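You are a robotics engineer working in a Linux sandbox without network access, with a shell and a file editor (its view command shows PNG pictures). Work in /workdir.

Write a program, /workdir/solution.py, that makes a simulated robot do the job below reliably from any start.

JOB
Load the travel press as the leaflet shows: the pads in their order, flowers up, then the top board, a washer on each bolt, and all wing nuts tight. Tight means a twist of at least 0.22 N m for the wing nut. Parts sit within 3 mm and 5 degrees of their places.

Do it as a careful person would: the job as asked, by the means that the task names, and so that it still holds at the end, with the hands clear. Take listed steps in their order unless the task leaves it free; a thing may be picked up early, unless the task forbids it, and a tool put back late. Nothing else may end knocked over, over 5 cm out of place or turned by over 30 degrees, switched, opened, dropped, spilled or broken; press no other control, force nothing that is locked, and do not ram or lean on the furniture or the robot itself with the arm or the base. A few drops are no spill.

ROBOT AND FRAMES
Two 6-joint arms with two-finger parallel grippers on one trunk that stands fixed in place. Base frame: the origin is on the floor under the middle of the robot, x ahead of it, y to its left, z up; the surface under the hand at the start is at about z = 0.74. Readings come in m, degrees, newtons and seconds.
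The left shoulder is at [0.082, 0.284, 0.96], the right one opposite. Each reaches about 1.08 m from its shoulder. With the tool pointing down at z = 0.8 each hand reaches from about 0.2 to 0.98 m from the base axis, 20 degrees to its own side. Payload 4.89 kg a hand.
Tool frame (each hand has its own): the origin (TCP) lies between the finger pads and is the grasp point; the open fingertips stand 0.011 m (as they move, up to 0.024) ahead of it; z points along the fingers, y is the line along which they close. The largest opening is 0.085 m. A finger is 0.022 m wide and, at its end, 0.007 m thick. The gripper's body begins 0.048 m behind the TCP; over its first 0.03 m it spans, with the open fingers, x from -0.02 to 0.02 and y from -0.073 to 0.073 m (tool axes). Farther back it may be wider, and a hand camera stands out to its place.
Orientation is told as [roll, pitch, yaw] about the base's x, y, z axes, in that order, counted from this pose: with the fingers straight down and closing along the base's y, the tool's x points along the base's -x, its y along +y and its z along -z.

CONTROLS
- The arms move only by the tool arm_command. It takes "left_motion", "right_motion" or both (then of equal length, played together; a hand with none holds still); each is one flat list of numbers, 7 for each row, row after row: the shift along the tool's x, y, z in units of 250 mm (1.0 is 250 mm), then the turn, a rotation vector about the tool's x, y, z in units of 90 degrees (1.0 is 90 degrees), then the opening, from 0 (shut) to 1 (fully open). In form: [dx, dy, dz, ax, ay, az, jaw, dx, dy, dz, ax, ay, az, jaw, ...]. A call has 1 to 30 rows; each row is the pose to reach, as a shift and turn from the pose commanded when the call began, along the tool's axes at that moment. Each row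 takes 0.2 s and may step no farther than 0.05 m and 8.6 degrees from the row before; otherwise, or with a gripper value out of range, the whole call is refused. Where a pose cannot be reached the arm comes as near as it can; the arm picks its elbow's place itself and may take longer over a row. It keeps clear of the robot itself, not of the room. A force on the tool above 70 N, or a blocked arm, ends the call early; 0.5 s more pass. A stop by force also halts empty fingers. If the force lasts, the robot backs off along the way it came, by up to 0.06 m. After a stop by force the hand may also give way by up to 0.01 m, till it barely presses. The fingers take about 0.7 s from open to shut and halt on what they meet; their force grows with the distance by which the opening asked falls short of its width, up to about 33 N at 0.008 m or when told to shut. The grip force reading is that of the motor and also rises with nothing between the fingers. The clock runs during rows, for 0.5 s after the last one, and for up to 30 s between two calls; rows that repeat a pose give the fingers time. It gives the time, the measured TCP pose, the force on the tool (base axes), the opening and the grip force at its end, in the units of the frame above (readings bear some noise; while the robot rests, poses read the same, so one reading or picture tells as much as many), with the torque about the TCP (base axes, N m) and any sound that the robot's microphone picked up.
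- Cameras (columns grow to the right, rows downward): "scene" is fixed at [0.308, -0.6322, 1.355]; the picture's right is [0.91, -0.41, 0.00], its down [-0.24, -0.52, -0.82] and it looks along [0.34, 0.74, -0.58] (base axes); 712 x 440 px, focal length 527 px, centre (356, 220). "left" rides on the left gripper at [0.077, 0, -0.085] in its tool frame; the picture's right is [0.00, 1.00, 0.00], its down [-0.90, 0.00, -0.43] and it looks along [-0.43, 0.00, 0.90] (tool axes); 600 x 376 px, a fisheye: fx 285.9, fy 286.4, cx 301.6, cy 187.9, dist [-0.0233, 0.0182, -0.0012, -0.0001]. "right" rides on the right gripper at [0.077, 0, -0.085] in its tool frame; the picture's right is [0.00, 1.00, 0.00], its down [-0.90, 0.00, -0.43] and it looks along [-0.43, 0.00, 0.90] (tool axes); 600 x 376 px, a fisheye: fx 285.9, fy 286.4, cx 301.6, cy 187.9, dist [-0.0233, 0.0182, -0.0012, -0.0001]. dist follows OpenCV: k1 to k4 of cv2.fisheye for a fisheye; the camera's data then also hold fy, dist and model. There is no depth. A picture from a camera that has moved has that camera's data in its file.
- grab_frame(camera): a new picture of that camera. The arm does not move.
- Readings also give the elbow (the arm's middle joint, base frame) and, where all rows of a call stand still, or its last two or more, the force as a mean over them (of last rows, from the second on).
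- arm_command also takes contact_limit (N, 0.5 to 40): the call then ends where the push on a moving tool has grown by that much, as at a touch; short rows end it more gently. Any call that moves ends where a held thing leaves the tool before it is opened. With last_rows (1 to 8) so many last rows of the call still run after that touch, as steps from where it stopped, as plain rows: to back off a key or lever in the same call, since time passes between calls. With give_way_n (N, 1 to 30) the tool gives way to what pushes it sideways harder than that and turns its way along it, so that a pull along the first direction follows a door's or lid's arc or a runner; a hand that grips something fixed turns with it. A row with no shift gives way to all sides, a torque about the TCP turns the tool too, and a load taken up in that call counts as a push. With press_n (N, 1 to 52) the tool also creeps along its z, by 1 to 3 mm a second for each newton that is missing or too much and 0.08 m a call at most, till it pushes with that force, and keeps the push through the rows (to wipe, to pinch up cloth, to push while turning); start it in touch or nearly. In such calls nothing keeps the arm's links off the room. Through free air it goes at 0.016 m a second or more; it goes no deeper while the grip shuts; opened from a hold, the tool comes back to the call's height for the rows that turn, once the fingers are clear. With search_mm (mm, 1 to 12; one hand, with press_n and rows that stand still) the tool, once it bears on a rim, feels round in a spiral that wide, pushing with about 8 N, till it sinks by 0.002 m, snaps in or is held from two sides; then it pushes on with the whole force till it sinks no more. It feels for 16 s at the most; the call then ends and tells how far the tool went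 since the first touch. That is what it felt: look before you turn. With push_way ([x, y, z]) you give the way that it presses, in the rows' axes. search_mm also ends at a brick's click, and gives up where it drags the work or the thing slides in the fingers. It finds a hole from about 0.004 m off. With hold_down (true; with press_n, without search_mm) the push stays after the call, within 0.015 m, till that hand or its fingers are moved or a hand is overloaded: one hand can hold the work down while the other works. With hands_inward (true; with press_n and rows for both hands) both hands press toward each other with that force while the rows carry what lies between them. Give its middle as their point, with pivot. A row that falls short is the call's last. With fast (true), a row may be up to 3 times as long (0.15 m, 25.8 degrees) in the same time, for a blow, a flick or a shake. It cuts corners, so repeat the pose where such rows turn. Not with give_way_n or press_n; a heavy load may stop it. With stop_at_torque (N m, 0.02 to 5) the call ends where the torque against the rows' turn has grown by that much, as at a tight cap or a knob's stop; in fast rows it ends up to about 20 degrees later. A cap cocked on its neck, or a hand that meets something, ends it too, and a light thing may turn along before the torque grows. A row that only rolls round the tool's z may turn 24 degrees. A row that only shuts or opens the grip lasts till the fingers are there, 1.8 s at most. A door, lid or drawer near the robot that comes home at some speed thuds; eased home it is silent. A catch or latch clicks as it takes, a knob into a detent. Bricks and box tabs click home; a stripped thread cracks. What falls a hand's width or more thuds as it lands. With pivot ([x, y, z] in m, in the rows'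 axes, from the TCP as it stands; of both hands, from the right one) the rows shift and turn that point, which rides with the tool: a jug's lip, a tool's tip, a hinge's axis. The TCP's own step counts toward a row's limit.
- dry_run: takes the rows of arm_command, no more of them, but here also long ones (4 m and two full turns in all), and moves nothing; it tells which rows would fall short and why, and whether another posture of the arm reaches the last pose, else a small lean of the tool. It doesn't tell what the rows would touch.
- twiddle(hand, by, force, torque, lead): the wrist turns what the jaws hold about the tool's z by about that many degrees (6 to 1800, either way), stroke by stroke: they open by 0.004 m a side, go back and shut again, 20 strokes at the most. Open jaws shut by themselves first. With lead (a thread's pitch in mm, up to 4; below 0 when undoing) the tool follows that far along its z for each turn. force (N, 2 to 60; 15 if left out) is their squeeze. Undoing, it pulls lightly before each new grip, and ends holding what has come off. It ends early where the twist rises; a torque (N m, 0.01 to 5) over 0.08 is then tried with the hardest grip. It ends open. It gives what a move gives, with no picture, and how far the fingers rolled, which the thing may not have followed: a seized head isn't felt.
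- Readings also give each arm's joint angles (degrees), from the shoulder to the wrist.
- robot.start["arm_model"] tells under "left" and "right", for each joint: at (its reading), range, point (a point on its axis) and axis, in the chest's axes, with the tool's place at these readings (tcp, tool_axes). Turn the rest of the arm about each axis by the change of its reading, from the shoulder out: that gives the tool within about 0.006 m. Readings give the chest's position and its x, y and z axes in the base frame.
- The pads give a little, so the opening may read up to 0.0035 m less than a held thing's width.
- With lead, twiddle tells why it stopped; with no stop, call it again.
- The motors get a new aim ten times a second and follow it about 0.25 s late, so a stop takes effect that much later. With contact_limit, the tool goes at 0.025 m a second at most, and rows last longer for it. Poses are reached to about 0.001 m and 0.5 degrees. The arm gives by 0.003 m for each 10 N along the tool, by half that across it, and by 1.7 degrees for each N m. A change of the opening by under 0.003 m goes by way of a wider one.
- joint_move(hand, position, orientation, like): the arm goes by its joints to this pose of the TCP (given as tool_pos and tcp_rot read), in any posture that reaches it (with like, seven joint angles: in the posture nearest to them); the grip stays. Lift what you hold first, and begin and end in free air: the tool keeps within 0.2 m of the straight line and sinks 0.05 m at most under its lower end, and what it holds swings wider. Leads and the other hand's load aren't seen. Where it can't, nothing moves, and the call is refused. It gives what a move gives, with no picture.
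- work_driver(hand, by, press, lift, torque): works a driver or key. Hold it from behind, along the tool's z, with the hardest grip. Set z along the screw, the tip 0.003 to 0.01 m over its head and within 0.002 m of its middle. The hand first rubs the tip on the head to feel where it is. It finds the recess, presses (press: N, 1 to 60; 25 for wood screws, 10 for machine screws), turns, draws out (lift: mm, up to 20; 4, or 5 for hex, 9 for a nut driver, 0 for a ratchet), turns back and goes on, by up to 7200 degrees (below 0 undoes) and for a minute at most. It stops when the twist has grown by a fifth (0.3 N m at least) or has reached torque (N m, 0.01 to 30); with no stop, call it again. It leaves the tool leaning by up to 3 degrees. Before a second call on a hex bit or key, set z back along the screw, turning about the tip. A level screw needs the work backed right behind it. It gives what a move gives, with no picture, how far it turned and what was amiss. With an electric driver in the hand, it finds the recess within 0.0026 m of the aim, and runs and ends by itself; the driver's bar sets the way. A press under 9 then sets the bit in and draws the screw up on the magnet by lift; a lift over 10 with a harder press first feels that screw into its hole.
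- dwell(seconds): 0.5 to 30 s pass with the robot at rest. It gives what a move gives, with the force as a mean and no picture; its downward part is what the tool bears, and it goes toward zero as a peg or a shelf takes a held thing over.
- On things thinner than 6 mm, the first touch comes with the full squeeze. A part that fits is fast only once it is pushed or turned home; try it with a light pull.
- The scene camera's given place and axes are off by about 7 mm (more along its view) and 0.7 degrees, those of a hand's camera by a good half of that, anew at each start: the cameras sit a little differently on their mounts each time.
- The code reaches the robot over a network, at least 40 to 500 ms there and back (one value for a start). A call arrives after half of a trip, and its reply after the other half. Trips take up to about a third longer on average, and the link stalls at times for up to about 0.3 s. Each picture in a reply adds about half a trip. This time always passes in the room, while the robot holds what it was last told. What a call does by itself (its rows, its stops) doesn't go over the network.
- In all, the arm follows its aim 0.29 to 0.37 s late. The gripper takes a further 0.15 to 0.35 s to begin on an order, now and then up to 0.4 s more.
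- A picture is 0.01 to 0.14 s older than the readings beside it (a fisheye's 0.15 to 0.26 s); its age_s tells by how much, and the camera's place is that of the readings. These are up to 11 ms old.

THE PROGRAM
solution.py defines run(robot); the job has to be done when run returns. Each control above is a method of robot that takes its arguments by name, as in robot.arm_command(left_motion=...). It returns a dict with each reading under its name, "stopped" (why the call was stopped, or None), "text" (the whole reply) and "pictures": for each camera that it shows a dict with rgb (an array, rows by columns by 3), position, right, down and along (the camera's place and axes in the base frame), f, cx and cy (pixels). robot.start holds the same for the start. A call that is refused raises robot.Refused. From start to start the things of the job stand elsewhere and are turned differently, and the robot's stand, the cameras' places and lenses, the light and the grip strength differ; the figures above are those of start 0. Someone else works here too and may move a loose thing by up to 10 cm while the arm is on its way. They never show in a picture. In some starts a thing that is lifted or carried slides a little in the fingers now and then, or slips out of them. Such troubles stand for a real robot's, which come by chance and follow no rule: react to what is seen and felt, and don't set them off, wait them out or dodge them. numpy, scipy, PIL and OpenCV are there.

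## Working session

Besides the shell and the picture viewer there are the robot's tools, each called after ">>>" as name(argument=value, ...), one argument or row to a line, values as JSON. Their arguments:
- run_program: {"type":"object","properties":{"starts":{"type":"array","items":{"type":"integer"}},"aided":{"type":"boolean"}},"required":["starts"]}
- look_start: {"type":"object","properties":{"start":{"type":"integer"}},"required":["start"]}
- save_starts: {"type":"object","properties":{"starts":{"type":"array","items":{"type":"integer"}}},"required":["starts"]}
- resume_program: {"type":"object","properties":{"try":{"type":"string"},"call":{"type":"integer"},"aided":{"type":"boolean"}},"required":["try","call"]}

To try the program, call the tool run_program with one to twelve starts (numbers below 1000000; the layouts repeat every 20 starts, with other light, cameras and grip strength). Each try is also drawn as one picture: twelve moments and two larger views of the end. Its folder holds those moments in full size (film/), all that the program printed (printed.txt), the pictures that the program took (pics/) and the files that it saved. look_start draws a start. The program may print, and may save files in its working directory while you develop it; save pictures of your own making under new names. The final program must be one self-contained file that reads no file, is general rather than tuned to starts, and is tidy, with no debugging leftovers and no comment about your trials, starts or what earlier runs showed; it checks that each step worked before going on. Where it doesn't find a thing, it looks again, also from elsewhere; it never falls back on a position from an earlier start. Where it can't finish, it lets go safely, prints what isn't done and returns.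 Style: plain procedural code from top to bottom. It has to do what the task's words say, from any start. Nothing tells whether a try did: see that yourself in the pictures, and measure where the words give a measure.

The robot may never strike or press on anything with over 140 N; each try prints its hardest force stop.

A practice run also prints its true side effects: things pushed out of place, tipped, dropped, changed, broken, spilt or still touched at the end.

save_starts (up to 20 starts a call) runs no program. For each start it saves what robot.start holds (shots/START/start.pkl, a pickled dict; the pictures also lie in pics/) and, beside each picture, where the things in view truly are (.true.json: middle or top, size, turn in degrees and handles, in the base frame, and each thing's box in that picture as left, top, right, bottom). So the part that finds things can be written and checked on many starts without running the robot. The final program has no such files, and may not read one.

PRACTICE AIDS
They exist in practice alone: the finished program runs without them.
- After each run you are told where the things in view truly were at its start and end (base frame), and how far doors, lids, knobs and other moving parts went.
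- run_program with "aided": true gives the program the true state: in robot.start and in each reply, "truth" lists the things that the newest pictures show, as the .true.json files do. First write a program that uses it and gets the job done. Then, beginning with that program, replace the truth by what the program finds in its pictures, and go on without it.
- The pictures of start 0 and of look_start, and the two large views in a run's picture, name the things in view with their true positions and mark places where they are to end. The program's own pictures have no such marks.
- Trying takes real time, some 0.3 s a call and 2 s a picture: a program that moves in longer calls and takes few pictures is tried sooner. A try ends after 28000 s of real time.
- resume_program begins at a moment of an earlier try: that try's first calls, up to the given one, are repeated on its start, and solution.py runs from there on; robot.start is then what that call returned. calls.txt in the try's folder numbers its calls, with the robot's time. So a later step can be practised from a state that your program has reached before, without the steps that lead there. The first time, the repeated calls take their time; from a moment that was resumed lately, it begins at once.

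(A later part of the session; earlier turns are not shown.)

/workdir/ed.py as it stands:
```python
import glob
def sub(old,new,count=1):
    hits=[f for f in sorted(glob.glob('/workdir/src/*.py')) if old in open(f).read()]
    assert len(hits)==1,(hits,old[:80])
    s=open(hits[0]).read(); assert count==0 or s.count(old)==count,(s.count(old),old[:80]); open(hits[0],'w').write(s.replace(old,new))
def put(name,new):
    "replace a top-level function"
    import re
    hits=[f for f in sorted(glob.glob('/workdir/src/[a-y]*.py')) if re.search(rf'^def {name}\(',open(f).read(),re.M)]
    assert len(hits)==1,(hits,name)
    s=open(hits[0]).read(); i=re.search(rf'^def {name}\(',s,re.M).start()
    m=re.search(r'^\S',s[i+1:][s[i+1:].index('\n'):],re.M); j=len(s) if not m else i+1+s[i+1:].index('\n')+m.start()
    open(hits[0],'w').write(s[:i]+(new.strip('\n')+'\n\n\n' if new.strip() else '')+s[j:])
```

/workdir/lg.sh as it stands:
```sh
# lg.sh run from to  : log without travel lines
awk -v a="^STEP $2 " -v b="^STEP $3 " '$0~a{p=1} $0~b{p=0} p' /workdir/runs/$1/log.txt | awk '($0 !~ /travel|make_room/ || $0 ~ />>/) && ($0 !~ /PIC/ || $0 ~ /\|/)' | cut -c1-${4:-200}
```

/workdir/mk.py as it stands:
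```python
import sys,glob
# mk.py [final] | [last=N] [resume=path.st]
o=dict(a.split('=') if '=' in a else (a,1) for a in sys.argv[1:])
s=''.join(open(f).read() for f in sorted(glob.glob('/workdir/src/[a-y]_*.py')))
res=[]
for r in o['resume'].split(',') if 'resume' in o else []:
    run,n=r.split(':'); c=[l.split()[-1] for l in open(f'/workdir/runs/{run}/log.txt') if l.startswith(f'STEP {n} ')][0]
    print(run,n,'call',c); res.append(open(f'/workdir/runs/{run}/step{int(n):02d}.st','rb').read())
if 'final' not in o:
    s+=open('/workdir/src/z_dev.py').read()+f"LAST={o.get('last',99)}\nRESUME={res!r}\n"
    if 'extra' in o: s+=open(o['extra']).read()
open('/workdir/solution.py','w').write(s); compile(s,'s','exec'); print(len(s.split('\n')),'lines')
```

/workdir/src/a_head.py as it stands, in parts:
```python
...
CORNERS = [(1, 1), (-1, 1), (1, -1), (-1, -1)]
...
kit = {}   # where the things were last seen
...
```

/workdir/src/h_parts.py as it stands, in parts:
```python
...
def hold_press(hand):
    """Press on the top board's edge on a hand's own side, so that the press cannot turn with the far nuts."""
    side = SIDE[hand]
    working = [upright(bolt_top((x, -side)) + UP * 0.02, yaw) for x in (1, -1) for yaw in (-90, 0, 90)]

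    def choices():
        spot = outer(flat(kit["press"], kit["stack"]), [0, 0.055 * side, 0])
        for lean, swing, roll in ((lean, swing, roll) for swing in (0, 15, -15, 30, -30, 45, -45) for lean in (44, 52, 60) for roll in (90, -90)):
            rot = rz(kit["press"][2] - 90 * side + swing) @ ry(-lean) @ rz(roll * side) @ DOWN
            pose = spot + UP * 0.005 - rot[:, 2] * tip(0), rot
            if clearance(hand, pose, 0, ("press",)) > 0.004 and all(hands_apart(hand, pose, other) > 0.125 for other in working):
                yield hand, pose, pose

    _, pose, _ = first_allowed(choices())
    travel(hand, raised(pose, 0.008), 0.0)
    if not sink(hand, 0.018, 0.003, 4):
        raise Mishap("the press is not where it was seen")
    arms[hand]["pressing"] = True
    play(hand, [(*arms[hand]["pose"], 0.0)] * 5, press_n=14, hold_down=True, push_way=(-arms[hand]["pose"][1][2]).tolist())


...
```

```bash
cd /workdir && sed -n '181,187p;228,243p' runs/017_start9/log.txt | cut -c1-210; sh lg.sh 017_start9 16 18 190 | grep -v DRY | sed 's/tighten_nut\///' | cut -d'|' -f1
```

```text
210 1223.9 start_nut/take_nut/stand_nut/put_aside/pick_up/come_down/travel r [565.3,-3.4,799.1] [-0.4,-14.9,41.1] [-0.9,-0.2,-0.7] T 0.05 o 49.0 0.1  
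211 1224.9 start_nut/take_nut/stand_nut/put_aside/pick_up/come_down/centre r [565.1,-4.9,799.2] [-0.4,-14.9,41.0] [0.2,0.3,-0.6] T 0.0 o 49.0 0.1  
212 1226.9 start_nut/take_nut/stand_nut/put_aside/pick_up/come_down/sink r [565.3,-5.6,778.5] [-0.4,-14.9,41.0] [0.2,0.1,0.0] T 0.01 o 49.0 0.0  
213 1227.9 start_nut/take_nut/stand_nut/put_aside/pick_up/come_down/centre r [564.9,-4.9,777.6] [-0.4,-14.9,41.0] [-0.2,-0.2,-0.1] T 0.0 o 49.0 0.0  
214 1230.0 start_nut/take_nut/stand_nut/put_aside/pick_up/come_down/sink r [564.0,-5.0,772.3] [-0.3,-14.9,41.0] [0.2,0.1,0.1] T 0.01 o 49.0 0.0 >> TOUCH 
215 1232.0 start_nut/take_nut/stand_nut/put_aside/pick_up/grasp r [563.9,-5.0,773.8] [-0.2,-15.1,41.1] [-1.2,1.6,5.1] T -0.01 o 38.0 26.0  
216 1233.3 start_nut/take_nut/stand_nut/put_aside/pick_up r [563.2,-5.7,784.0] [-0.4,-15.0,41.1] [-0.9,0.4,0.4] T -0.02 o 0.0 9.6 >> stopped in row 4 (right hand): the held thing left the tool; the commanded po
278 1331.0 start_nut/feel_bolt/hover/sink r [495.1,71.4,839.8] [0.0,0.1,177.3] [-0.1,0.5,0.4] T 0.0 o 38.7 25.4  | wing[495,71,821]87,1
279 1333.0 start_nut/feel_bolt/sink r [494.8,72.8,834.0] [0.0,0.1,177.3] [0.4,1.3,0.9] T 0.01 o 38.7 25.7 >> TOUCH | wing[495,72,815]87,1
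281 PIC s037_right_feel_bolt.pkl 
in hand 0.39 [-0.0003  0.     -0.    ] -0.0 0 [ 0.0004 -0.      0.019 ]
282 1336.1 start_nut/feel_bolt/hop r [495.8,78.5,836.9] [0.0,0.1,177.3] [-0.2,0.4,-0.3] T -0.01 o 38.7 25.7  | wing[496,78,818]87,1
   = feel_bolt [0.495, 0.078, 0.834]  0.2s
283 1338.2 start_nut/seat/sink r [495.2,77.8,832.3] [-0.2,0.1,177.3] [0.0,0.8,-0.6] T 0.0 o 38.7 26.4 >> TOUCH | wing[495,78,813]87,0
284 1341.0 start_nut r [495.6,78.0,831.8] [-0.1,0.1,47.3] [1.1,0.1,-0.2] T 0.05 o 38.7 25.4  | wing[495,78,813]-43,0
285 1343.7 start_nut r [494.9,77.9,831.3] [-0.1,0.2,-82.8] [-0.7,1.8,-0.9] T 0.04 o 38.7 25.8  | top[551,130,800]-92,0 washe[606,182,795]-91,0 washe[603,76,795]-96,0 wing[495,78,813]-173,0 base[550,131,777]-92,
286 1348.9 start_nut/take_anew r [494.5,77.5,832.0] [0.1,0.1,97.1] [0.0,0.0,-0.3] T 0.0 o 38.7 25.8  | green[550,132,766]-92,0 top[551,129,800]-92,0 washe[495,78,795]-91,0 washe[606,182,795]-92,0 washe[602,75,7
287 1351.5 start_nut r [495.0,78.0,831.6] [0.1,0.3,-82.9] [1.0,0.5,-0.3] T 0.05 o 38.7 25.4  | green[551,131,766]-92,0 yello[551,128,770]-92,0 pink[551,129,774]-92,0 blue[551,131,778]-92,0 top[551,129,800]-91,0
288 1356.5 start_nut/take_anew r [495.1,78.0,831.6] [0.2,-0.1,97.2] [-0.5,-0.7,0.4] T 0.0 o 38.7 25.5  
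289 1359.0 start_nut r [494.7,77.1,830.6] [0.1,0.0,-83.0] [-0.2,-0.1,3.3] T 0.0 o 38.7 25.6  | yello[550,128,770]-92,0 washe[603,75,795]-96,0 wing[495,78,811]-173,0 wing[602,74,808]1,0
290 1363.8 start_nut/take_anew r [495.3,78.1,830.6] [0.4,-0.1,97.3] [-2.7,-1.4,1.1] T 0.03 o 38.7 25.4  
291 1366.4 start_nut r [494.5,78.3,829.8] [0.1,0.2,-83.1] [-4.0,-2.7,1.8] T 0.07 o 38.7 25.7  | washe[498,186,795]-92,0 wing[495,79,811]7,0 wing[602,75,808]0,0
292 1370.5 start_nut/take_anew r [494.8,78.5,829.5] [0.1,-0.2,97.0] [-0.2,-1.5,0.8] T 0.01 o 38.7 25.8  | wing[499,186,808]-168,0 wing[603,75,808]0,0
STEP 16 tighten_nut ((1, 1),) call 312
313 1421.9 let_go l [459.6,520.5,999.7] [0.2,-0.1,-0.1] [-0.9,0.0,1.0] T 0.0 o 85.2 0.1  
   = see_press True [0.5508, 0.13, -3.2121] 0.5s
324 1443.9 hold_press/sink r [547.3,59.3,813.9] [44.1,0.1,-3.3] [0.7,-0.9,1.0] T 0.0 o 0.0 20.9 >> TOUCH 
325 1445.7 hold_press r [547.4,59.2,811.9] [44.6,0.0,-3.2] [-1.9,-0.3,13.7] T -0.01 o 0.0 20.7  
328 1450.9 see_nut_on_bolt/look_near/look/picture l [664.3,130.4,879.4] [0.4,0.1,-40.1] [-0.3,0.1,-0.1] T 0.0 o 85.2 0.0  
nut on 0.6262729167938232 [0.0005 0.0005 0.    ]
331 1459.0 come_down/centre l [607.5,181.9,846.5] [0.0,0.0,138.0] [0.4,-0.4,0.7] T -0.04 o 31.4 0.1  
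332 1460.0 come_down/centre l [607.8,180.9,845.8] [0.0,0.0,138.0] [1.0,-0.1,-0.4] T 0.02 o 31.4 0.1  
333 1462.2 come_down/sink l [608.8,180.4,822.5] [0.0,-0.1,138.0] [-0.6,-0.7,-0.4] T -0.01 o 31.4 0.1  
334 1463.6 grasp l [608.5,180.1,822.7] [-0.2,-0.5,138.0] [-0.5,-0.9,-0.6] T 0.0 o 15.6 26.1  
335 1468.2 turn_nut l [607.9,181.3,821.8] [0.0,0.1,-81.1] [-4.6,-1.1,0.3] T 0.04 o 15.6 25.4  
336 1472.7 take_anew l [608.0,180.4,822.1] [0.0,-0.4,99.0] [-0.9,0.2,0.6] T 0.01 o 15.6 26.1  
337 1476.5 turn_nut l [608.1,180.9,821.3] [0.2,0.1,-80.7] [1.5,0.0,0.3] T 0.06 o 15.6 25.6  
338 1481.2 take_anew l [608.0,181.1,822.0] [0.1,-0.5,99.2] [-3.0,-1.1,0.6] T 0.01 o 15.6 26.1  
339 1485.0 turn_nut l [608.1,180.5,821.5] [0.2,0.2,-80.7] [-0.3,2.6,-0.3] T 0.0 o 15.6 25.8  
340 1489.7 take_anew l [608.2,180.9,821.6] [0.2,-0.3,99.2] [-0.1,0.1,-0.4] T -0.02 o 15.6 25.9  
341 1493.5 turn_nut l [608.2,180.6,821.0] [0.2,0.4,-81.0] [-3.8,-0.6,0.7] T 0.08 o 15.6 26.1  
342 1498.3 take_anew l [608.3,181.0,822.2] [0.0,-0.4,99.2] [-0.3,0.0,-0.5] T 0.01 o 15.6 25.7  
343 1502.1 turn_nut l [608.3,180.3,821.7] [-0.1,0.5,-80.7] [1.6,0.2,0.5] T -0.01 o 15.6 26.3  
344 1506.6 take_anew l [608.1,181.0,822.1] [0.0,-0.4,99.2] [-0.9,0.0,0.2] T -0.02 o 15.6 25.7  
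345 1510.5 turn_nut l [608.2,180.8,821.6] [-0.1,0.1,-80.9] [0.5,0.6,0.5] T 0.07 o 14.5 25.6  
346 1515.0 take_anew l [608.0,181.1,820.9] [-0.3,-0.3,99.2] [2.2,-0.5,0.6] T 0.01 o 14.5 25.2  
347 1518.9 turn_nut l [608.1,180.2,820.4] [0.0,0.2,-80.9] [-0.9,-3.2,0.7] T 0.07 o 14.5 26.0  
348 1523.8 take_anew l [608.2,181.0,821.8] [0.0,-0.3,99.1] [-3.1,-1.7,-0.3] T 0.02 o 14.5 25.7  
349 1525.9 turn_nut l [608.7,180.0,821.7] [-0.2,-0.3,31.8] [1.8,-3.7,0.7] T 0.28 o 14.9 25.8 >> stopped in row 8 (left hand): the torque grew by the amount asked; the commanded p
350 1526.9 feels_tight/turn_nut l [608.7,180.1,821.7] [-0.4,-0.4,30.4] [0.4,-3.1,-0.2] T 0.54 o 14.9 25.6  
351 1528.3 release l [608.5,180.9,821.1] [0.1,-0.5,29.8] [0.6,0.6,-0.5] T -0.01 o 35.1 0.0  
352 1529.7 tighten_nut l [608.7,180.1,850.5] [0.1,-0.5,29.8] [0.0,0.0,0.4] T -0.03 o 35.1 0.1  
353 1530.9  l [608.8,180.1,850.5] [0.1,-0.5,29.9] [0.0,1.0,0.3] T -0.02 o 35.1 0.0  
STEP 17 tighten_nut ((-1, 1),) call 353
nut on 0.5628042221069336 [0.002  0.0005 0.    ]
359 1538.5 come_down/centre l [501.8,188.1,846.8] [0.3,0.1,9.6] [0.6,0.6,0.2] T 0.02 o 32.3 0.0  
360 1540.7 come_down/sink l [501.7,188.5,823.1] [0.3,0.1,9.6] [-0.2,0.4,0.2] T 0.04 o 32.3 0.0  
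361 1541.7 come_down/centre l [501.9,187.5,822.3] [0.3,0.1,9.6] [0.0,-0.7,1.1] T 0.03 o 32.3 0.0  
362 1543.2 grasp l [501.7,187.4,822.5] [0.3,0.1,9.6] [0.4,-0.4,0.0] T -0.02 o 15.6 26.0  
363 1545.6 turn_nut l [501.5,187.0,822.1] [-0.3,0.1,-82.8] [-3.7,-1.8,2.2] T 0.05 o 15.6 25.4  
364 1550.6 take_anew l [501.4,187.5,821.1] [0.2,0.0,97.6] [-2.6,-1.1,2.7] T 0.02 o 15.6 26.0  
365 1554.4 turn_nut l [501.6,187.6,820.8] [-0.3,0.2,-82.5] [-1.8,-1.2,0.5] T 0.03 o 15.6 25.9  
366 1559.2 take_anew l [501.6,187.9,821.6] [0.3,0.0,97.6] [-3.0,-1.4,-1.0] T -0.01 o 15.6 26.3  
367 1563.0 turn_nut l [501.9,187.5,821.0] [-0.3,0.0,-82.6] [-2.3,-1.0,-0.4] T 0.07 o 15.6 25.7  
368 1567.5 take_anew l [501.7,187.9,821.1] [0.2,0.1,97.4] [-0.4,-0.1,-0.6] T 0.04 o 15.6 25.6  
369 1572.1 turn_nut l [501.9,187.3,821.1] [0.0,0.4,-82.3] [-1.9,-2.0,-1.0] T -0.03 o 15.6 25.3  
370 1577.6 take_anew l [502.0,187.8,822.2] [0.2,-0.1,97.6] [-3.6,1.8,3.3] T 0.04 o 15.6 25.5  
371 1581.4 turn_nut l [502.0,187.8,821.4] [0.0,0.3,-82.7] [-1.0,3.1,-1.0] T 0.04 o 15.6 25.8  
372 1585.8 take_anew l [501.8,187.9,821.8] [0.0,-0.1,97.6] [2.2,0.9,-0.4] T -0.02 o 15.6 25.3  
373 1589.6 turn_nut l [502.0,187.5,821.2] [-0.3,0.4,-82.8] [-2.8,2.6,0.5] T 0.03 o 15.6 25.6  
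374 1594.1 take_anew l [502.0,187.7,820.9] [0.3,0.1,97.5] [-2.7,-1.6,0.1] T -0.05 o 15.6 26.3  
375 1597.9 turn_nut l [502.4,187.0,820.8] [-0.3,0.2,-82.6] [-3.3,-1.0,-0.1] T 0.06 o 14.3 25.4  
376 1602.2 take_anew l [502.4,187.3,821.3] [0.2,-0.2,97.5] [-1.0,0.1,-0.2] T 0.0 o 14.3 26.4  
377 1606.0 turn_nut l [502.3,188.2,820.7] [-0.2,0.4,-82.6] [-1.3,1.9,0.4] T 0.04 o 14.3 25.9  
378 1610.3 take_anew l [502.3,186.9,821.0] [0.3,0.0,97.5] [1.0,-0.4,-0.7] T 0.0 o 14.3 26.0  
379 1613.9 turn_nut l [504.1,188.5,821.0] [0.6,0.1,-4.9] [5.3,1.8,0.9] T 0.22 o 14.9 25.3 >> stopped in row 11 (left hand): the torque grew by the amount asked; the commanded pos
380 1614.8 feels_tight/turn_nut l [504.0,188.3,821.0] [0.7,0.2,-6.3] [3.5,2.7,-0.2] T 0.5 o 14.9 25.9  
381 1616.7 release l [503.9,188.4,821.0] [0.6,0.2,-6.1] [0.4,0.5,0.7] T -0.01 o 35.0 0.1  
382 1618.1 tighten_nut l [501.9,188.4,851.0] [0.4,0.5,-6.8] [0.0,-0.5,0.6] T 0.0 o 35.0 0.0  
383 1619.2  l [501.8,188.3,851.2] [0.4,0.5,-6.8] [-0.4,-0.2,1.0] T 0.01 o 35.0 0.1  
```

```bash
cd /workdir && python - <<'E'
from ed import *
sub('press_n=14, hold_down','press_n=22, hold_down')
E
cat > x_second.py <<'E'
_att2 = attempt
def attempt(step, *a, **k):
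    r = _att2(step, *a, **k)
    if step.__name__ == 'tighten_nut' and a[0] == CORNERS[-1] and not r and abs(kit['press'][0] - 0.6) < 0.02:
        for c in CORNERS[:2]: _att2(tighten_nut, c)
    return r
E
python mk.py extra=x_second.py
```

```text
1700 lines
```

>>> run_program(
  starts=[20,22,26,27,28,30,31,32,33,34,35,38],
  aided=true,
)

```text
start 20: the program ran to its end; ended at 1590 s after 759 calls; force stops 0; side effects: none; picture: runs/018_start20/film.png
truly, at the start (base frame, m): green blotting pad middle [0.727, 0.3, 0.775], turned -87.0 degrees; yellow blotting pad middle [0.57, 0.455, 0.775], turned -94.0 degrees; pink blotting pad middle [0.727, 0.455, 0.775], turned -88.0 degrees; blue blotting pad middle [0.57, 0.3, 0.775], turned -92.0 degrees; white blotting pad middle [0.727, -0.215, 0.775], turned -86.0 degrees; travel press top middle [0.72, -0.055, 0.765], turned -90.0 degrees; washer middle [0.598, -0.02, 0.758], turned -90.0 degrees; washer middle [0.598, -0.086, 0.758], turned -90.0 degrees; washer middle [0.598, -0.152, 0.758], turned -90.0 degrees; washer middle [0.598, -0.218, 0.758], turned -90.0 degrees; wing nut middle [0.519, 0.16, 0.759], turned 35.0 degrees; wing nut middle [0.667, -0.298, 0.759], turned 136.0 degrees; wing nut middle [0.483, -0.082, 0.75], turned -114.0 degrees; wing nut middle [0.503, 0.031, 0.759], turned -100.0 degrees; travel press work board middle [0.652, 0.12, 0.756], turned -90.0 degrees; travel press base middle [0.652, 0.12, 0.777], turned -90.0 degrees
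truly, at the end (base frame, m): green blotting pad middle [0.654, 0.123, 0.765], turned -93.0 degrees; yellow blotting pad middle [0.654, 0.121, 0.768], turned -92.0 degrees; pink blotting pad middle [0.654, 0.122, 0.772], turned -93.0 degrees; blue blotting pad middle [0.654, 0.121, 0.776], turned -93.0 degrees; white blotting pad middle [0.653, 0.12, 0.779], turned -93.0 degrees; travel press top middle [0.654, 0.122, 0.797], turned -93.0 degrees; washer middle [0.704, 0.065, 0.793], turned -95.0 degrees; washer middle [0.603, 0.178, 0.792], turned -70.0 degrees; washer middle [0.597, 0.07, 0.792], turned -101.0 degrees; washer middle [0.71, 0.172, 0.793], turned -138.0 degrees; wing nut middle [0.705, 0.065, 0.804], turned -116.0 degrees; wing nut middle [0.602, 0.178, 0.803], turned 10.0 degrees; wing nut middle [0.597, 0.07, 0.803], turned 163.0 degrees; wing nut middle [0.71, 0.173, 0.804], turned -27.0 degrees

start 22: the program ran to its end; ended at 1761 s after 963 calls; force stops 0; side effects: none; picture: runs/018_start22/film.png
truly, at the start (base frame, m): green blotting pad middle [0.627, 0.25, 0.775], turned -87.0 degrees; yellow blotting pad middle [0.47, 0.405, 0.775], turned -94.0 degrees; pink blotting pad middle [0.627, 0.405, 0.775], turned -88.0 degrees; blue blotting pad middle [0.47, 0.25, 0.775], turned -92.0 degrees; white blotting pad middle [0.627, -0.265, 0.775], turned -86.0 degrees; travel press top middle [0.62, -0.105, 0.765], turned -90.0 degrees; washer middle [0.498, -0.07, 0.758], turned -90.0 degrees; washer middle [0.498, -0.136, 0.758], turned -90.0 degrees; washer middle [0.498, -0.202, 0.758], turned -90.0 degrees; washer middle [0.498, -0.268, 0.758], turned -90.0 degrees; wing nut middle [0.374, -0.257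, 0.75], turned 175.0 degrees; wing nut middle [0.448, -0.063, 0.759], turned -71.0 degrees; wing nut middle [0.364, -0.335, 0.75], turned -112.0 degrees; wing nut middle [0.411, 0.029, 0.759], turned -135.0 degrees; travel press base middle [0.552, 0.07, 0.777], turned -90.0 degrees; travel press work board middle [0.552, 0.07, 0.756], turned -90.0 degrees
truly, at the end (base frame, m): green blotting pad middle [0.555, 0.074, 0.765], turned -91.0 degrees; yellow blotting pad middle [0.554, 0.073, 0.768], turned -91.0 degrees; pink blotting pad middle [0.555, 0.072, 0.772], turned -92.0 degrees; blue blotting pad middle [0.554, 0.074, 0.776], turned -92.0 degrees; travel press top middle [0.555, 0.072, 0.797], turned -92.0 degrees; washer middle [0.606, 0.017, 0.793], turned -86.0 degrees; washer middle [0.611, 0.125, 0.793], turned -93.0 degrees; washer middle [0.503, 0.128, 0.792], turned -91.0 degrees; washer middle [0.498, 0.021, 0.792], turned -94.0 degrees; wing nut middle [0.607, 0.017, 0.804], turned -67.0 degrees; wing nut middle [0.61, 0.125, 0.804], turned -29.0 degrees; wing nut middle [0.499, 0.02, 0.803], turned -145.0 degrees; wing nut middle [0.502, 0.128, 0.803], turned -120.0 degrees
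start_nut (-1, -1) - it does not go over the bolt
start_nut (-1, -1) - the fingers missed the part

start 26: the program ran to its end; ended at 414 s after 197 calls; force stops 0; side effects: none; picture: runs/018_start26/film.png
truly, at the start (base frame, m): green blotting pad middle [0.627, 0.2, 0.775], turned -87.0 degrees; yellow blotting pad middle [0.47, 0.355, 0.775], turned -94.0 degrees; pink blotting pad middle [0.627, 0.355, 0.775], turned -88.0 degrees; blue blotting pad middle [0.47, 0.2, 0.775], turned -92.0 degrees; white blotting pad middle [0.627, -0.315, 0.775], turned -86.0 degrees; travel press top middle [0.62, -0.155, 0.765], turned -90.0 degrees; washer middle [0.498, -0.12, 0.758], turned -90.0 degrees; washer middle [0.498, -0.186, 0.758], turned -90.0 degrees; washer middle [0.498, -0.252, 0.758], turned -90.0 degrees; washer middle [0.498, -0.318, 0.758], turned -90.0 degrees; wing nut middle [0.494, -0.391, 0.759], turned -58.0 degrees; wing nut middle [0.428, 0.021, 0.759], turned -123.0 degrees; wing nut middle [0.423, -0.147, 0.759], turned 170.0 degrees; wing nut middle [0.404, -0.316, 0.759], turned -88.0 degrees; travel press base middle [0.552, 0.02, 0.777], turned -90.0 degrees; travel press work board middle [0.552, 0.02, 0.756], turned -90.0 degrees
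truly, at the end (base frame, m): green blotting pad middle [0.547, -0.048, 0.766], turned -87.0 degrees; yellow blotting pad middle [0.455, 0.255, 0.776], turned -102.0 degrees; pink blotting pad middle [0.607, 0.288, 0.775], turned -85.0 degrees; blue blotting pad middle [0.457, 0.126, 0.775], turned -89.0 degrees; white blotting pad middle [0.636, -0.381, 0.775], turned -83.0 degrees; travel press top middle [0.623, -0.221, 0.765], turned -87.0 degrees; washer middle [0.499, -0.191, 0.758], turned -88.0 degrees; washer middle [0.502, -0.257, 0.758], turned -88.0 degrees; washer middle [0.505, -0.323, 0.758], turned -88.0 degrees; washer middle [0.508, -0.389, 0.758], turned -88.0 degrees; wing nut middle [0.507, -0.463, 0.759], turned -56.0 degrees; wing nut middle [0.423, -0.054, 0.759], turned -121.0 degrees; wing nut middle [0.426, -0.222, 0.759], turned 172.0 degrees; wing nut middle [0.414, -0.392, 0.759], turned -86.0 degrees
lay_pad yellow - the part slipped out of the fingers
lay_pad yellow - the fingers missed the part
lay_pad yellow - the fingers missed the part
lay_pad yellow - the fingers missed the part
lay_pad yellow - the fingers missed the part
lay_pad yellow - the fingers missed the part
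Not done (the fingers missed the part): the yellow pad, the pink pad, the blue pad, the white pad, the top board, washer 1, washer 2, washer 3, washer 4, nut 1, nut 2, nut 3, nut 4, tightening nut 1, tightening nut 2, tightening nut 3, tightening nut 4

start 27: the program ran to its end; ended at 1809 s after 816 calls; force stops 0; side effects: none; picture: runs/018_start27/film.png
truly, at the start (base frame, m): green blotting pad middle [0.677, 0.2, 0.775], turned -87.0 degrees; yellow blotting pad middle [0.52, 0.355, 0.775], turned -94.0 degrees; pink blotting pad middle [0.677, 0.355, 0.775], turned -88.0 degrees; blue blotting pad middle [0.52, 0.2, 0.775], turned -92.0 degrees; white blotting pad middle [0.677, -0.315, 0.775], turned -86.0 degrees; travel press top middle [0.67, -0.155, 0.765], turned -90.0 degrees; washer middle [0.548, -0.12, 0.758], turned -90.0 degrees; washer middle [0.548, -0.186, 0.758], turned -90.0 degrees; washer middle [0.548, -0.252, 0.758], turned -90.0 degrees; washer middle [0.548, -0.318, 0.758], turned -90.0 degrees; wing nut middle [0.451, -0.123, 0.759], turned 6.0 degrees; wing nut middle [0.417, -0.081, 0.75], turned -171.0 degrees; wing nut middle [0.656, -0.417, 0.75], turned 92.0 degrees; wing nut middle [0.417, -0.195, 0.75], turned -30.0 degrees; travel press work board middle [0.602, 0.02, 0.756], turned -90.0 degrees; travel press base middle [0.602, 0.02, 0.777], turned -90.0 degrees
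truly, at the end (base frame, m): green blotting pad middle [0.603, 0.021, 0.765], turned -92.0 degrees; yellow blotting pad middle [0.603, 0.02, 0.768], turned -93.0 degrees; pink blotting pad middle [0.603, 0.02, 0.772], turned -92.0 degrees; blue blotting pad middle [0.604, 0.02, 0.776], turned -93.0 degrees; travel press top middle [0.604, 0.019, 0.797], turned -92.0 degrees; washer middle [0.654, -0.036, 0.793], turned -100.0 degrees; washer middle [0.551, 0.076, 0.792], turned -95.0 degrees; washer middle [0.547, -0.032, 0.792], turned -94.0 degrees; washer middle [0.659, 0.071, 0.793], turned 173.0 degrees; wing nut middle [0.659, 0.071, 0.804], turned -31.0 degrees; wing nut middle [0.551, 0.076, 0.803], turned 1.0 degrees; wing nut middle [0.655, -0.037, 0.804], turned -73.0 degrees; wing nut middle [0.547, -0.032, 0.803], turned 153.0 degrees
tighten_nut (-1, 1) - the fingers lost the nut's wings

start 28: the program ran to its end; ended at 1738 s after 952 calls; force stops 0; side effects: none; picture: runs/018_start28/film.png
truly, at the start (base frame, m): green blotting pad middle [0.677, 0.2, 0.775], turned -87.0 degrees; yellow blotting pad middle [0.52, 0.355, 0.775], turned -94.0 degrees; pink blotting pad middle [0.677, 0.355, 0.775], turned -88.0 degrees; blue blotting pad middle [0.52, 0.2, 0.775], turned -92.0 degrees; white blotting pad middle [0.677, -0.315, 0.775], turned -86.0 degrees; travel press top middle [0.67, -0.155, 0.765], turned -90.0 degrees; washer middle [0.548, -0.12, 0.758], turned -90.0 degrees; washer middle [0.548, -0.186, 0.758], turned -90.0 degrees; washer middle [0.548, -0.252, 0.758], turned -90.0 degrees; washer middle [0.548, -0.318, 0.758], turned -90.0 degrees; wing nut middle [0.457, -0.105, 0.759], turned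 -30.0 degrees; wing nut middle [0.454, -0.053, 0.759], turned 127.0 degrees; wing nut middle [0.592, -0.415, 0.75], turned -31.0 degrees; wing nut middle [0.548, -0.364, 0.759], turned 143.0 degrees; travel press base middle [0.602, 0.02, 0.777], turned -90.0 degrees; travel press work board middle [0.602, 0.02, 0.756], turned -90.0 degrees
truly, at the end (base frame, m): green blotting pad middle [0.607, 0.023, 0.765], turned -95.0 degrees; yellow blotting pad middle [0.607, 0.021, 0.768], turned -96.0 degrees; pink blotting pad middle [0.607, 0.021, 0.772], turned -96.0 degrees; blue blotting pad middle [0.608, 0.023, 0.776], turned -95.0 degrees; travel press top middle [0.608, 0.02, 0.797], turned -95.0 degrees; washer middle [0.549, -0.028, 0.792], turned -72.0 degrees; washer middle [0.666, 0.069, 0.793], turned -102.0 degrees; washer middle [0.656, -0.038, 0.793], turned -102.0 degrees; washer middle [0.559, 0.079, 0.792], turned -99.0 degrees; wing nut middle [0.559, 0.079, 0.803], turned -141.0 degrees; wing nut middle [0.549, -0.028, 0.803], turned -29.0 degrees; wing nut middle [0.666, 0.069, 0.804], turned -41.0 degrees; wing nut middle [0.656, -0.038, 0.804], turned -125.0 degrees
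lay_top - the fingers missed the part
start_nut (-1, 1) - it does not go over the bolt

start 30: the program ran to its end; ended at 1670 s after 759 calls; force stops 0; side effects: none; picture: runs/018_start30/film.png
truly, at the start (base frame, m): green blotting pad middle [0.727, 0.25, 0.775], turned -87.0 degrees; yellow blotting pad middle [0.57, 0.405, 0.775], turned -94.0 degrees; pink blotting pad middle [0.727, 0.405, 0.775], turned -88.0 degrees; blue blotting pad middle [0.57, 0.25, 0.775], turned -92.0 degrees; white blotting pad middle [0.727, -0.265, 0.775], turned -86.0 degrees; travel press top middle [0.72, -0.105, 0.765], turned -90.0 degrees; washer middle [0.598, -0.07, 0.758], turned -90.0 degrees; washer middle [0.598, -0.136, 0.758], turned -90.0 degrees; washer middle [0.598, -0.202, 0.758], turned -90.0 degrees; washer middle [0.598, -0.268, 0.758], turned -90.0 degrees; wing nut middle [0.519, 0.137, 0.759], turned 58.0 degrees; wing nut middle [0.468, -0.071, 0.75], turned -31.0 degrees; wing nut middle [0.613, -0.339, 0.759], turned 27.0 degrees; wing nut middle [0.564, -0.151, 0.759], turned 92.0 degrees; travel press base middle [0.652, 0.07, 0.777], turned -90.0 degrees; travel press work board middle [0.652, 0.07, 0.756], turned -90.0 degrees
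truly, at the end (base frame, m): green blotting pad middle [0.652, 0.073, 0.765], turned -95.0 degrees; yellow blotting pad middle [0.651, 0.071, 0.768], turned -95.0 degrees; pink blotting pad middle [0.651, 0.072, 0.771], turned -96.0 degrees; blue blotting pad middle [0.652, 0.073, 0.775], turned -95.0 degrees; travel press top middle [0.652, 0.071, 0.797], turned -95.0 degrees; washer middle [0.711, 0.12, 0.792], turned -94.0 degrees; washer middle [0.7, 0.012, 0.792], turned -96.0 degrees; washer middle [0.603, 0.13, 0.792], turned -96.0 degrees; washer middle [0.593, 0.023, 0.792], turned -96.0 degrees; wing nut middle [0.592, 0.023, 0.803], turned -89.0 degrees; wing nut middle [0.603, 0.131, 0.803], turned -140.0 degrees; wing nut middle [0.71, 0.12, 0.804], turned 160.0 degrees; wing nut middle [0.7, 0.013, 0.804], turned -117.0 degrees

start 31: the program ran to its end; ended at 1704 s after 844 calls; force stops 0; side effects: none; picture: runs/018_start31/film.png
truly, at the start (base frame, m): green blotting pad middle [0.727, 0.2, 0.775], turned -87.0 degrees; yellow blotting pad middle [0.57, 0.355, 0.775], turned -94.0 degrees; pink blotting pad middle [0.727, 0.355, 0.775], turned -88.0 degrees; blue blotting pad middle [0.57, 0.2, 0.775], turned -92.0 degrees; white blotting pad middle [0.727, -0.315, 0.775], turned -86.0 degrees; travel press top middle [0.72, -0.155, 0.765], turned -90.0 degrees; washer middle [0.598, -0.12, 0.758], turned -90.0 degrees; washer middle [0.598, -0.186, 0.758], turned -90.0 degrees; washer middle [0.598, -0.252, 0.758], turned -90.0 degrees; washer middle [0.598, -0.318, 0.758], turned -90.0 degrees; wing nut middle [0.493, 0.12, 0.759], turned 64.0 degrees; wing nut middle [0.51, -0.069, 0.759], turned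 -1.0 degrees; wing nut middle [0.495, 0.029, 0.759], turned -179.0 degrees; wing nut middle [0.451, -0.373, 0.75], turned 99.0 degrees; travel press work board middle [0.652, 0.02, 0.756], turned -90.0 degrees; travel press base middle [0.652, 0.02, 0.777], turned -90.0 degrees
truly, at the end (base frame, m): green blotting pad middle [0.652, 0.026, 0.765], turned -97.0 degrees; yellow blotting pad middle [0.652, 0.025, 0.768], turned -98.0 degrees; pink blotting pad middle [0.652, 0.026, 0.772], turned -99.0 degrees; blue blotting pad middle [0.652, 0.025, 0.775], turned -98.0 degrees; travel press top middle [0.652, 0.024, 0.797], turned -97.0 degrees; washer middle [0.592, -0.023, 0.792], turned -100.0 degrees; washer middle [0.712, 0.072, 0.793], turned -103.0 degrees; washer middle [0.605, 0.084, 0.792], turned -99.0 degrees; washer middle [0.699, -0.036, 0.793], turned -100.0 degrees; wing nut middle [0.7, -0.036, 0.804], turned -157.0 degrees; wing nut middle [0.711, 0.072, 0.804], turned -43.0 degrees; wing nut middle [0.604, 0.084, 0.803], turned 141.0 degrees; wing nut middle [0.592, -0.024, 0.803], turned -34.0 degrees

start 32: the program ran to its end; ended at 1716 s after 856 calls; force stops 0; side effects: none; picture: runs/018_start32/film.png
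truly, at the start (base frame, m): green blotting pad middle [0.577, 0.3, 0.775], turned -87.0 degrees; yellow blotting pad middle [0.42, 0.455, 0.775], turned -94.0 degrees; pink blotting pad middle [0.577, 0.455, 0.775], turned -88.0 degrees; blue blotting pad middle [0.42, 0.3, 0.775], turned -92.0 degrees; white blotting pad middle [0.577, -0.215, 0.775], turned -86.0 degrees; travel press top middle [0.57, -0.055, 0.765], turned -90.0 degrees; washer middle [0.448, -0.02, 0.758], turned -90.0 degrees; washer middle [0.448, -0.086, 0.758], turned -90.0 degrees; washer middle [0.448, -0.152, 0.758], turned -90.0 degrees; washer middle [0.448, -0.218, 0.758], turned -90.0 degrees; wing nut middle [0.344, 0.022, 0.759], turned 158.0 degrees; wing nut middle [0.343, 0.107, 0.759], turned -109.0 degrees; wing nut middle [0.534, -0.325, 0.747], turned -3.0 degrees; wing nut middle [0.502, -0.238, 0.759], turned -110.0 degrees; travel press work board middle [0.502, 0.12, 0.756], turned -90.0 degrees; travel press base middle [0.502, 0.12, 0.777], turned -90.0 degrees
truly, at the end (base frame, m): green blotting pad middle [0.502, 0.121, 0.765], turned -93.0 degrees; yellow blotting pad middle [0.502, 0.12, 0.768], turned -91.0 degrees; pink blotting pad middle [0.502, 0.12, 0.771], turned -92.0 degrees; blue blotting pad middle [0.503, 0.12, 0.775], turned -92.0 degrees; travel press top middle [0.503, 0.118, 0.797], turned -94.0 degrees; washer middle [0.445, 0.068, 0.792], turned -94.0 degrees; washer middle [0.452, 0.176, 0.792], turned -89.0 degrees; washer middle [0.552, 0.062, 0.792], turned -101.0 degrees; washer middle [0.56, 0.17, 0.792], turned -93.0 degrees; wing nut middle [0.553, 0.062, 0.804], turned -120.0 degrees; wing nut middle [0.445, 0.068, 0.803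], turned -169.0 degrees; wing nut middle [0.451, 0.176, 0.803], turned -125.0 degrees; wing nut middle [0.559, 0.17, 0.804], turned -60.0 degrees
start_nut (1, -1) - it does not go over the bolt

start 33: the program ran to its end; ended at 436 s after 394 calls; force stops 5, the hardest at 102 N; side effects: none; picture: runs/018_start33/film.png
truly, at the start (base frame, m): green blotting pad middle [0.62, 0.267, 0.775], turned -42.0 degrees; yellow blotting pad middle [0.4, 0.265, 0.775], turned -49.0 degrees; pink blotting pad middle [0.511, 0.376, 0.775], turned -43.0 degrees; blue blotting pad middle [0.509, 0.156, 0.775], turned -47.0 degrees; white blotting pad middle [0.984, -0.098, 0.775], turned -41.0 degrees; travel press top middle [0.866, 0.011, 0.765], turned -45.0 degrees; washer middle [0.755, -0.051, 0.758], turned -45.0 degrees; washer middle [0.802, -0.098, 0.758], turned -45.0 degrees; washer middle [0.849, -0.144, 0.758], turned -45.0 degrees; washer middle [0.895, -0.191, 0.758], turned -45.0 degrees; wing nut middle [0.895, -0.303, 0.759], turned -52.0 degrees; wing nut middle [1.012, -0.212, 0.75], turned 45.0 degrees; wing nut middle [0.74, -0.213, 0.747], turned -71.0 degrees; wing nut middle [0.931, -0.228, 0.759], turned 144.0 degrees; travel press work board middle [0.694, 0.086, 0.756], turned -45.0 degrees; travel press base middle [0.694, 0.086, 0.777], turned -45.0 degrees
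truly, at the end (base frame, m): green blotting pad middle [0.696, 0.085, 0.766], turned 135.0 degrees; yellow blotting pad middle [0.696, 0.088, 0.77], turned -45.0 degrees; pink blotting pad middle [0.511, 0.376, 0.775], turned -43.0 degrees; blue blotting pad middle [0.501, 0.144, 0.775], turned -57.0 degrees; white blotting pad middle [0.984, -0.098, 0.775], turned -41.0 degrees; travel press top middle [0.866, 0.011, 0.765], turned -45.0 degrees; washer middle [0.755, -0.051, 0.758], turned -45.0 degrees; washer middle [0.802, -0.098, 0.758], turned -45.0 degrees; washer middle [0.849, -0.144, 0.758], turned -45.0 degrees; washer middle [0.895, -0.191, 0.758], turned -45.0 degrees; wing nut middle [0.895, -0.303, 0.759], turned -52.0 degrees; wing nut middle [1.012, -0.212, 0.75], turned 45.0 degrees; wing nut middle [0.74, -0.213, 0.747], turned -71.0 degrees; wing nut middle [0.931, -0.228, 0.759], turned 144.0 degrees; travel press work board middle [0.694, 0.086, 0.756], turned -45.0 degrees; travel press base middle [0.694, 0.086, 0.777], turned -45.0 degrees
lay_pad yellow - the left arm fell short
lay_pad yellow - the right arm fell short
lay_pad yellow - the right arm fell short
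lay_pad yellow - the right arm fell short
lay_pad yellow - the right arm fell short
lay_pad yellow - the right arm fell short
Not done (the right arm fell short): the yellow pad, the pink pad, the blue pad, the white pad, the top board, washer 1, washer 2, washer 3, washer 4, nut 1, nut 2, nut 3, nut 4, tightening nut 1, tightening nut 2, tightening nut 3, tightening nut 4
withdraw left - the right arm fell short
withdraw left - the right arm fell short
withdraw left - the right arm fell short
withdraw left - the right arm fell short
withdraw left - the right arm fell short
withdraw left - the right arm fell short
withdraw right - stopped in row 4 (right hand): the force on the tool passed its limit at 85 N (the readings are from after the stop) (hand on the other arm); the commanded pose is now the measured one
withdraw right - stopped in row 4 (right hand): the force on the tool passed its limit at 102 N (the readings are from after the stop) (hand on the other arm); the commanded pose is now the measured one
withdraw right - stopped in row 4 (right hand): the force on the tool passed its limit at 102 N (the readings are from after the stop) (hand on the other arm); the commanded pose is now the measured one
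withdraw right - stopped in row 4 (right hand): the force on the tool passed its limit at 93 N (the readings are from after the stop) (hand on the other arm); the commanded pose is now the measured one
withdraw right - stopped in row 4 (right hand): the force on the tool passed its limit at 85 N (the readings are from after the stop) (hand on the other arm); the commanded pose is now the measured one
withdraw right - the left arm fell short

start 34: the program ran to its end; ended at 1599 s after 746 calls; force stops 0; side effects: none; picture: runs/018_start34/film.png
truly, at the start (base frame, m): green blotting pad middle [0.627, 0.3, 0.775], turned -87.0 degrees; yellow blotting pad middle [0.47, 0.455, 0.775], turned -94.0 degrees; pink blotting pad middle [0.627, 0.455, 0.775], turned -88.0 degrees; blue blotting pad middle [0.47, 0.3, 0.775], turned -92.0 degrees; white blotting pad middle [0.627, -0.215, 0.775], turned -86.0 degrees; travel press top middle [0.62, -0.055, 0.765], turned -90.0 degrees; washer middle [0.498, -0.02, 0.758], turned -90.0 degrees; washer middle [0.498, -0.086, 0.758], turned -90.0 degrees; washer middle [0.498, -0.152, 0.758], turned -90.0 degrees; washer middle [0.498, -0.218, 0.758], turned -90.0 degrees; wing nut middle [0.373, -0.028, 0.75], turned -102.0 degrees; wing nut middle [0.402, -0.1, 0.759], turned -12.0 degrees; wing nut middle [0.411, -0.298, 0.759], turned -12.0 degrees; wing nut middle [0.447, -0.192, 0.759], turned -36.0 degrees; travel press work board middle [0.552, 0.12, 0.756], turned -90.0 degrees; travel press base middle [0.552, 0.12, 0.777], turned -90.0 degrees
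truly, at the end (base frame, m): yellow blotting pad middle [0.552, 0.119, 0.768], turned -93.0 degrees; pink blotting pad middle [0.553, 0.12, 0.772], turned -93.0 degrees; blue blotting pad middle [0.553, 0.122, 0.776], turned -92.0 degrees; travel press top middle [0.553, 0.12, 0.797], turned -92.0 degrees; washer middle [0.497, 0.069, 0.792], turned -95.0 degrees; washer middle [0.604, 0.064, 0.793], turned -85.0 degrees; washer middle [0.609, 0.171, 0.793], turned -91.0 degrees; washer middle [0.501, 0.176, 0.792], turned -93.0 degrees; wing nut middle [0.605, 0.064, 0.804], turned 100.0 degrees; wing nut middle [0.609, 0.172, 0.804], turned -18.0 degrees; wing nut middle [0.497, 0.068, 0.803], turned 154.0 degrees; wing nut middle [0.501, 0.176, 0.803], turned -162.0 degrees

start 35: the program ran to its end; ended at 1753 s after 881 calls; force stops 0; side effects: none; picture: runs/018_start35/film.png
truly, at the start (base frame, m): green blotting pad middle [0.577, 0.3, 0.775], turned -87.0 degrees; yellow blotting pad middle [0.42, 0.455, 0.775], turned -94.0 degrees; pink blotting pad middle [0.577, 0.455, 0.775], turned -88.0 degrees; blue blotting pad middle [0.42, 0.3, 0.775], turned -92.0 degrees; white blotting pad middle [0.577, -0.215, 0.775], turned -86.0 degrees; travel press top middle [0.57, -0.055, 0.765], turned -90.0 degrees; washer middle [0.448, -0.02, 0.758], turned -90.0 degrees; washer middle [0.448, -0.086, 0.758], turned -90.0 degrees; washer middle [0.448, -0.152, 0.758], turned -90.0 degrees; washer middle [0.448, -0.218, 0.758], turned -90.0 degrees; wing nut middle [0.332, -0.117, 0.75], turned 106.0 degrees; wing nut middle [0.311, 0.158, 0.75], turned 111.0 degrees; wing nut middle [0.677, -0.009, 0.75], turned 80.0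 degrees; wing nut middle [0.382, 0.04, 0.759], turned 22.0 degrees; travel press leaflet middle [0.812, 0.258, 0.873], turned -91.0 degrees; travel press base middle [0.502, 0.12, 0.777], turned -90.0 degrees
truly, at the end (base frame, m): green blotting pad middle [0.507, 0.124, 0.765], turned -92.0 degrees; yellow blotting pad middle [0.507, 0.123, 0.768], turned -92.0 degrees; pink blotting pad middle [0.507, 0.123, 0.772], turned -92.0 degrees; blue blotting pad middle [0.507, 0.124, 0.776], turned -93.0 degrees; travel press top middle [0.507, 0.122, 0.797], turned -93.0 degrees; washer middle [0.45, 0.072, 0.792], turned -92.0 degrees; washer middle [0.457, 0.18, 0.792], turned -92.0 degrees; washer middle [0.557, 0.065, 0.793], turned -85.0 degrees; washer middle [0.565, 0.172, 0.793], turned -90.0 degrees; wing nut middle [0.557, 0.065, 0.804], turned -78.0 degrees; wing nut middle [0.564, 0.173, 0.804], turned 93.0 degrees; wing nut middle [0.45, 0.072, 0.803], turned 15.0 degrees; wing nut middle [0.457, 0.18, 0.803], turned -137.0 degrees
start_nut (1, -1) - it does not go over the bolt

start 38: the program ran to its end; ended at 1645 s after 865 calls; force stops 0; side effects: none; picture: runs/018_start38/film.png
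truly, at the start (base frame, m): green blotting pad middle [0.577, 0.15, 0.775], turned -87.0 degrees; yellow blotting pad middle [0.42, 0.305, 0.775], turned -94.0 degrees; pink blotting pad middle [0.577, 0.305, 0.775], turned -88.0 degrees; blue blotting pad middle [0.42, 0.15, 0.775], turned -92.0 degrees; white blotting pad middle [0.577, -0.365, 0.775], turned -86.0 degrees; travel press top middle [0.57, -0.205, 0.765], turned -90.0 degrees; washer middle [0.448, -0.17, 0.758], turned -90.0 degrees; washer middle [0.448, -0.236, 0.758], turned -90.0 degrees; washer middle [0.448, -0.302, 0.758], turned -90.0 degrees; washer middle [0.448, -0.368, 0.758], turned -90.0 degrees; wing nut middle [0.309, -0.343, 0.75], turned 76.0 degrees; wing nut middle [0.399, 0.005, 0.759], turned 136.0 degrees; wing nut middle [0.325, -0.149, 0.75], turned -8.0 degrees; wing nut middle [0.5, -0.463, 0.752], turned -81.0 degrees; travel press leaflet middle [0.781, 0.006, 0.873], turned -90.0 degrees; travel press work board middle [0.502, -0.03, 0.756], turned -90.0 degrees
truly, at the end (base frame, m): green blotting pad middle [0.503, -0.028, 0.765], turned -93.0 degrees; yellow blotting pad middle [0.502, -0.029, 0.768], turned -94.0 degrees; pink blotting pad middle [0.503, -0.03, 0.772], turned -94.0 degrees; blue blotting pad middle [0.503, -0.028, 0.776], turned -93.0 degrees; travel press top middle [0.504, -0.031, 0.797], turned -93.0 degrees; washer middle [0.446, -0.081, 0.792], turned -95.0 degrees; washer middle [0.56, 0.021, 0.793], turned -92.0 degrees; washer middle [0.553, -0.087, 0.793], turned -93.0 degrees; washer middle [0.452, 0.027, 0.792], turned -93.0 degrees; wing nut middle [0.446, -0.081, 0.803], turned -29.0 degrees; wing nut middle [0.56, 0.021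, 0.804], turned 147.0 degrees; wing nut middle [0.554, -0.087, 0.804], turned 85.0 degrees; wing nut middle [0.452, 0.027, 0.803], turned -167.0 degrees; flower t-shirt middle [0.844, -0.509, 0.772], its own corners (two of the hem, then the upper outer ends) [[0.923, -0.505, 0.741], [0.851, -0.513, 0.741], [0.795, -0.41, 0.741], [0.899, -0.586, 0.741]], the middle of its top edge [0.76, -0.486, 0.745], 21% lying open
```

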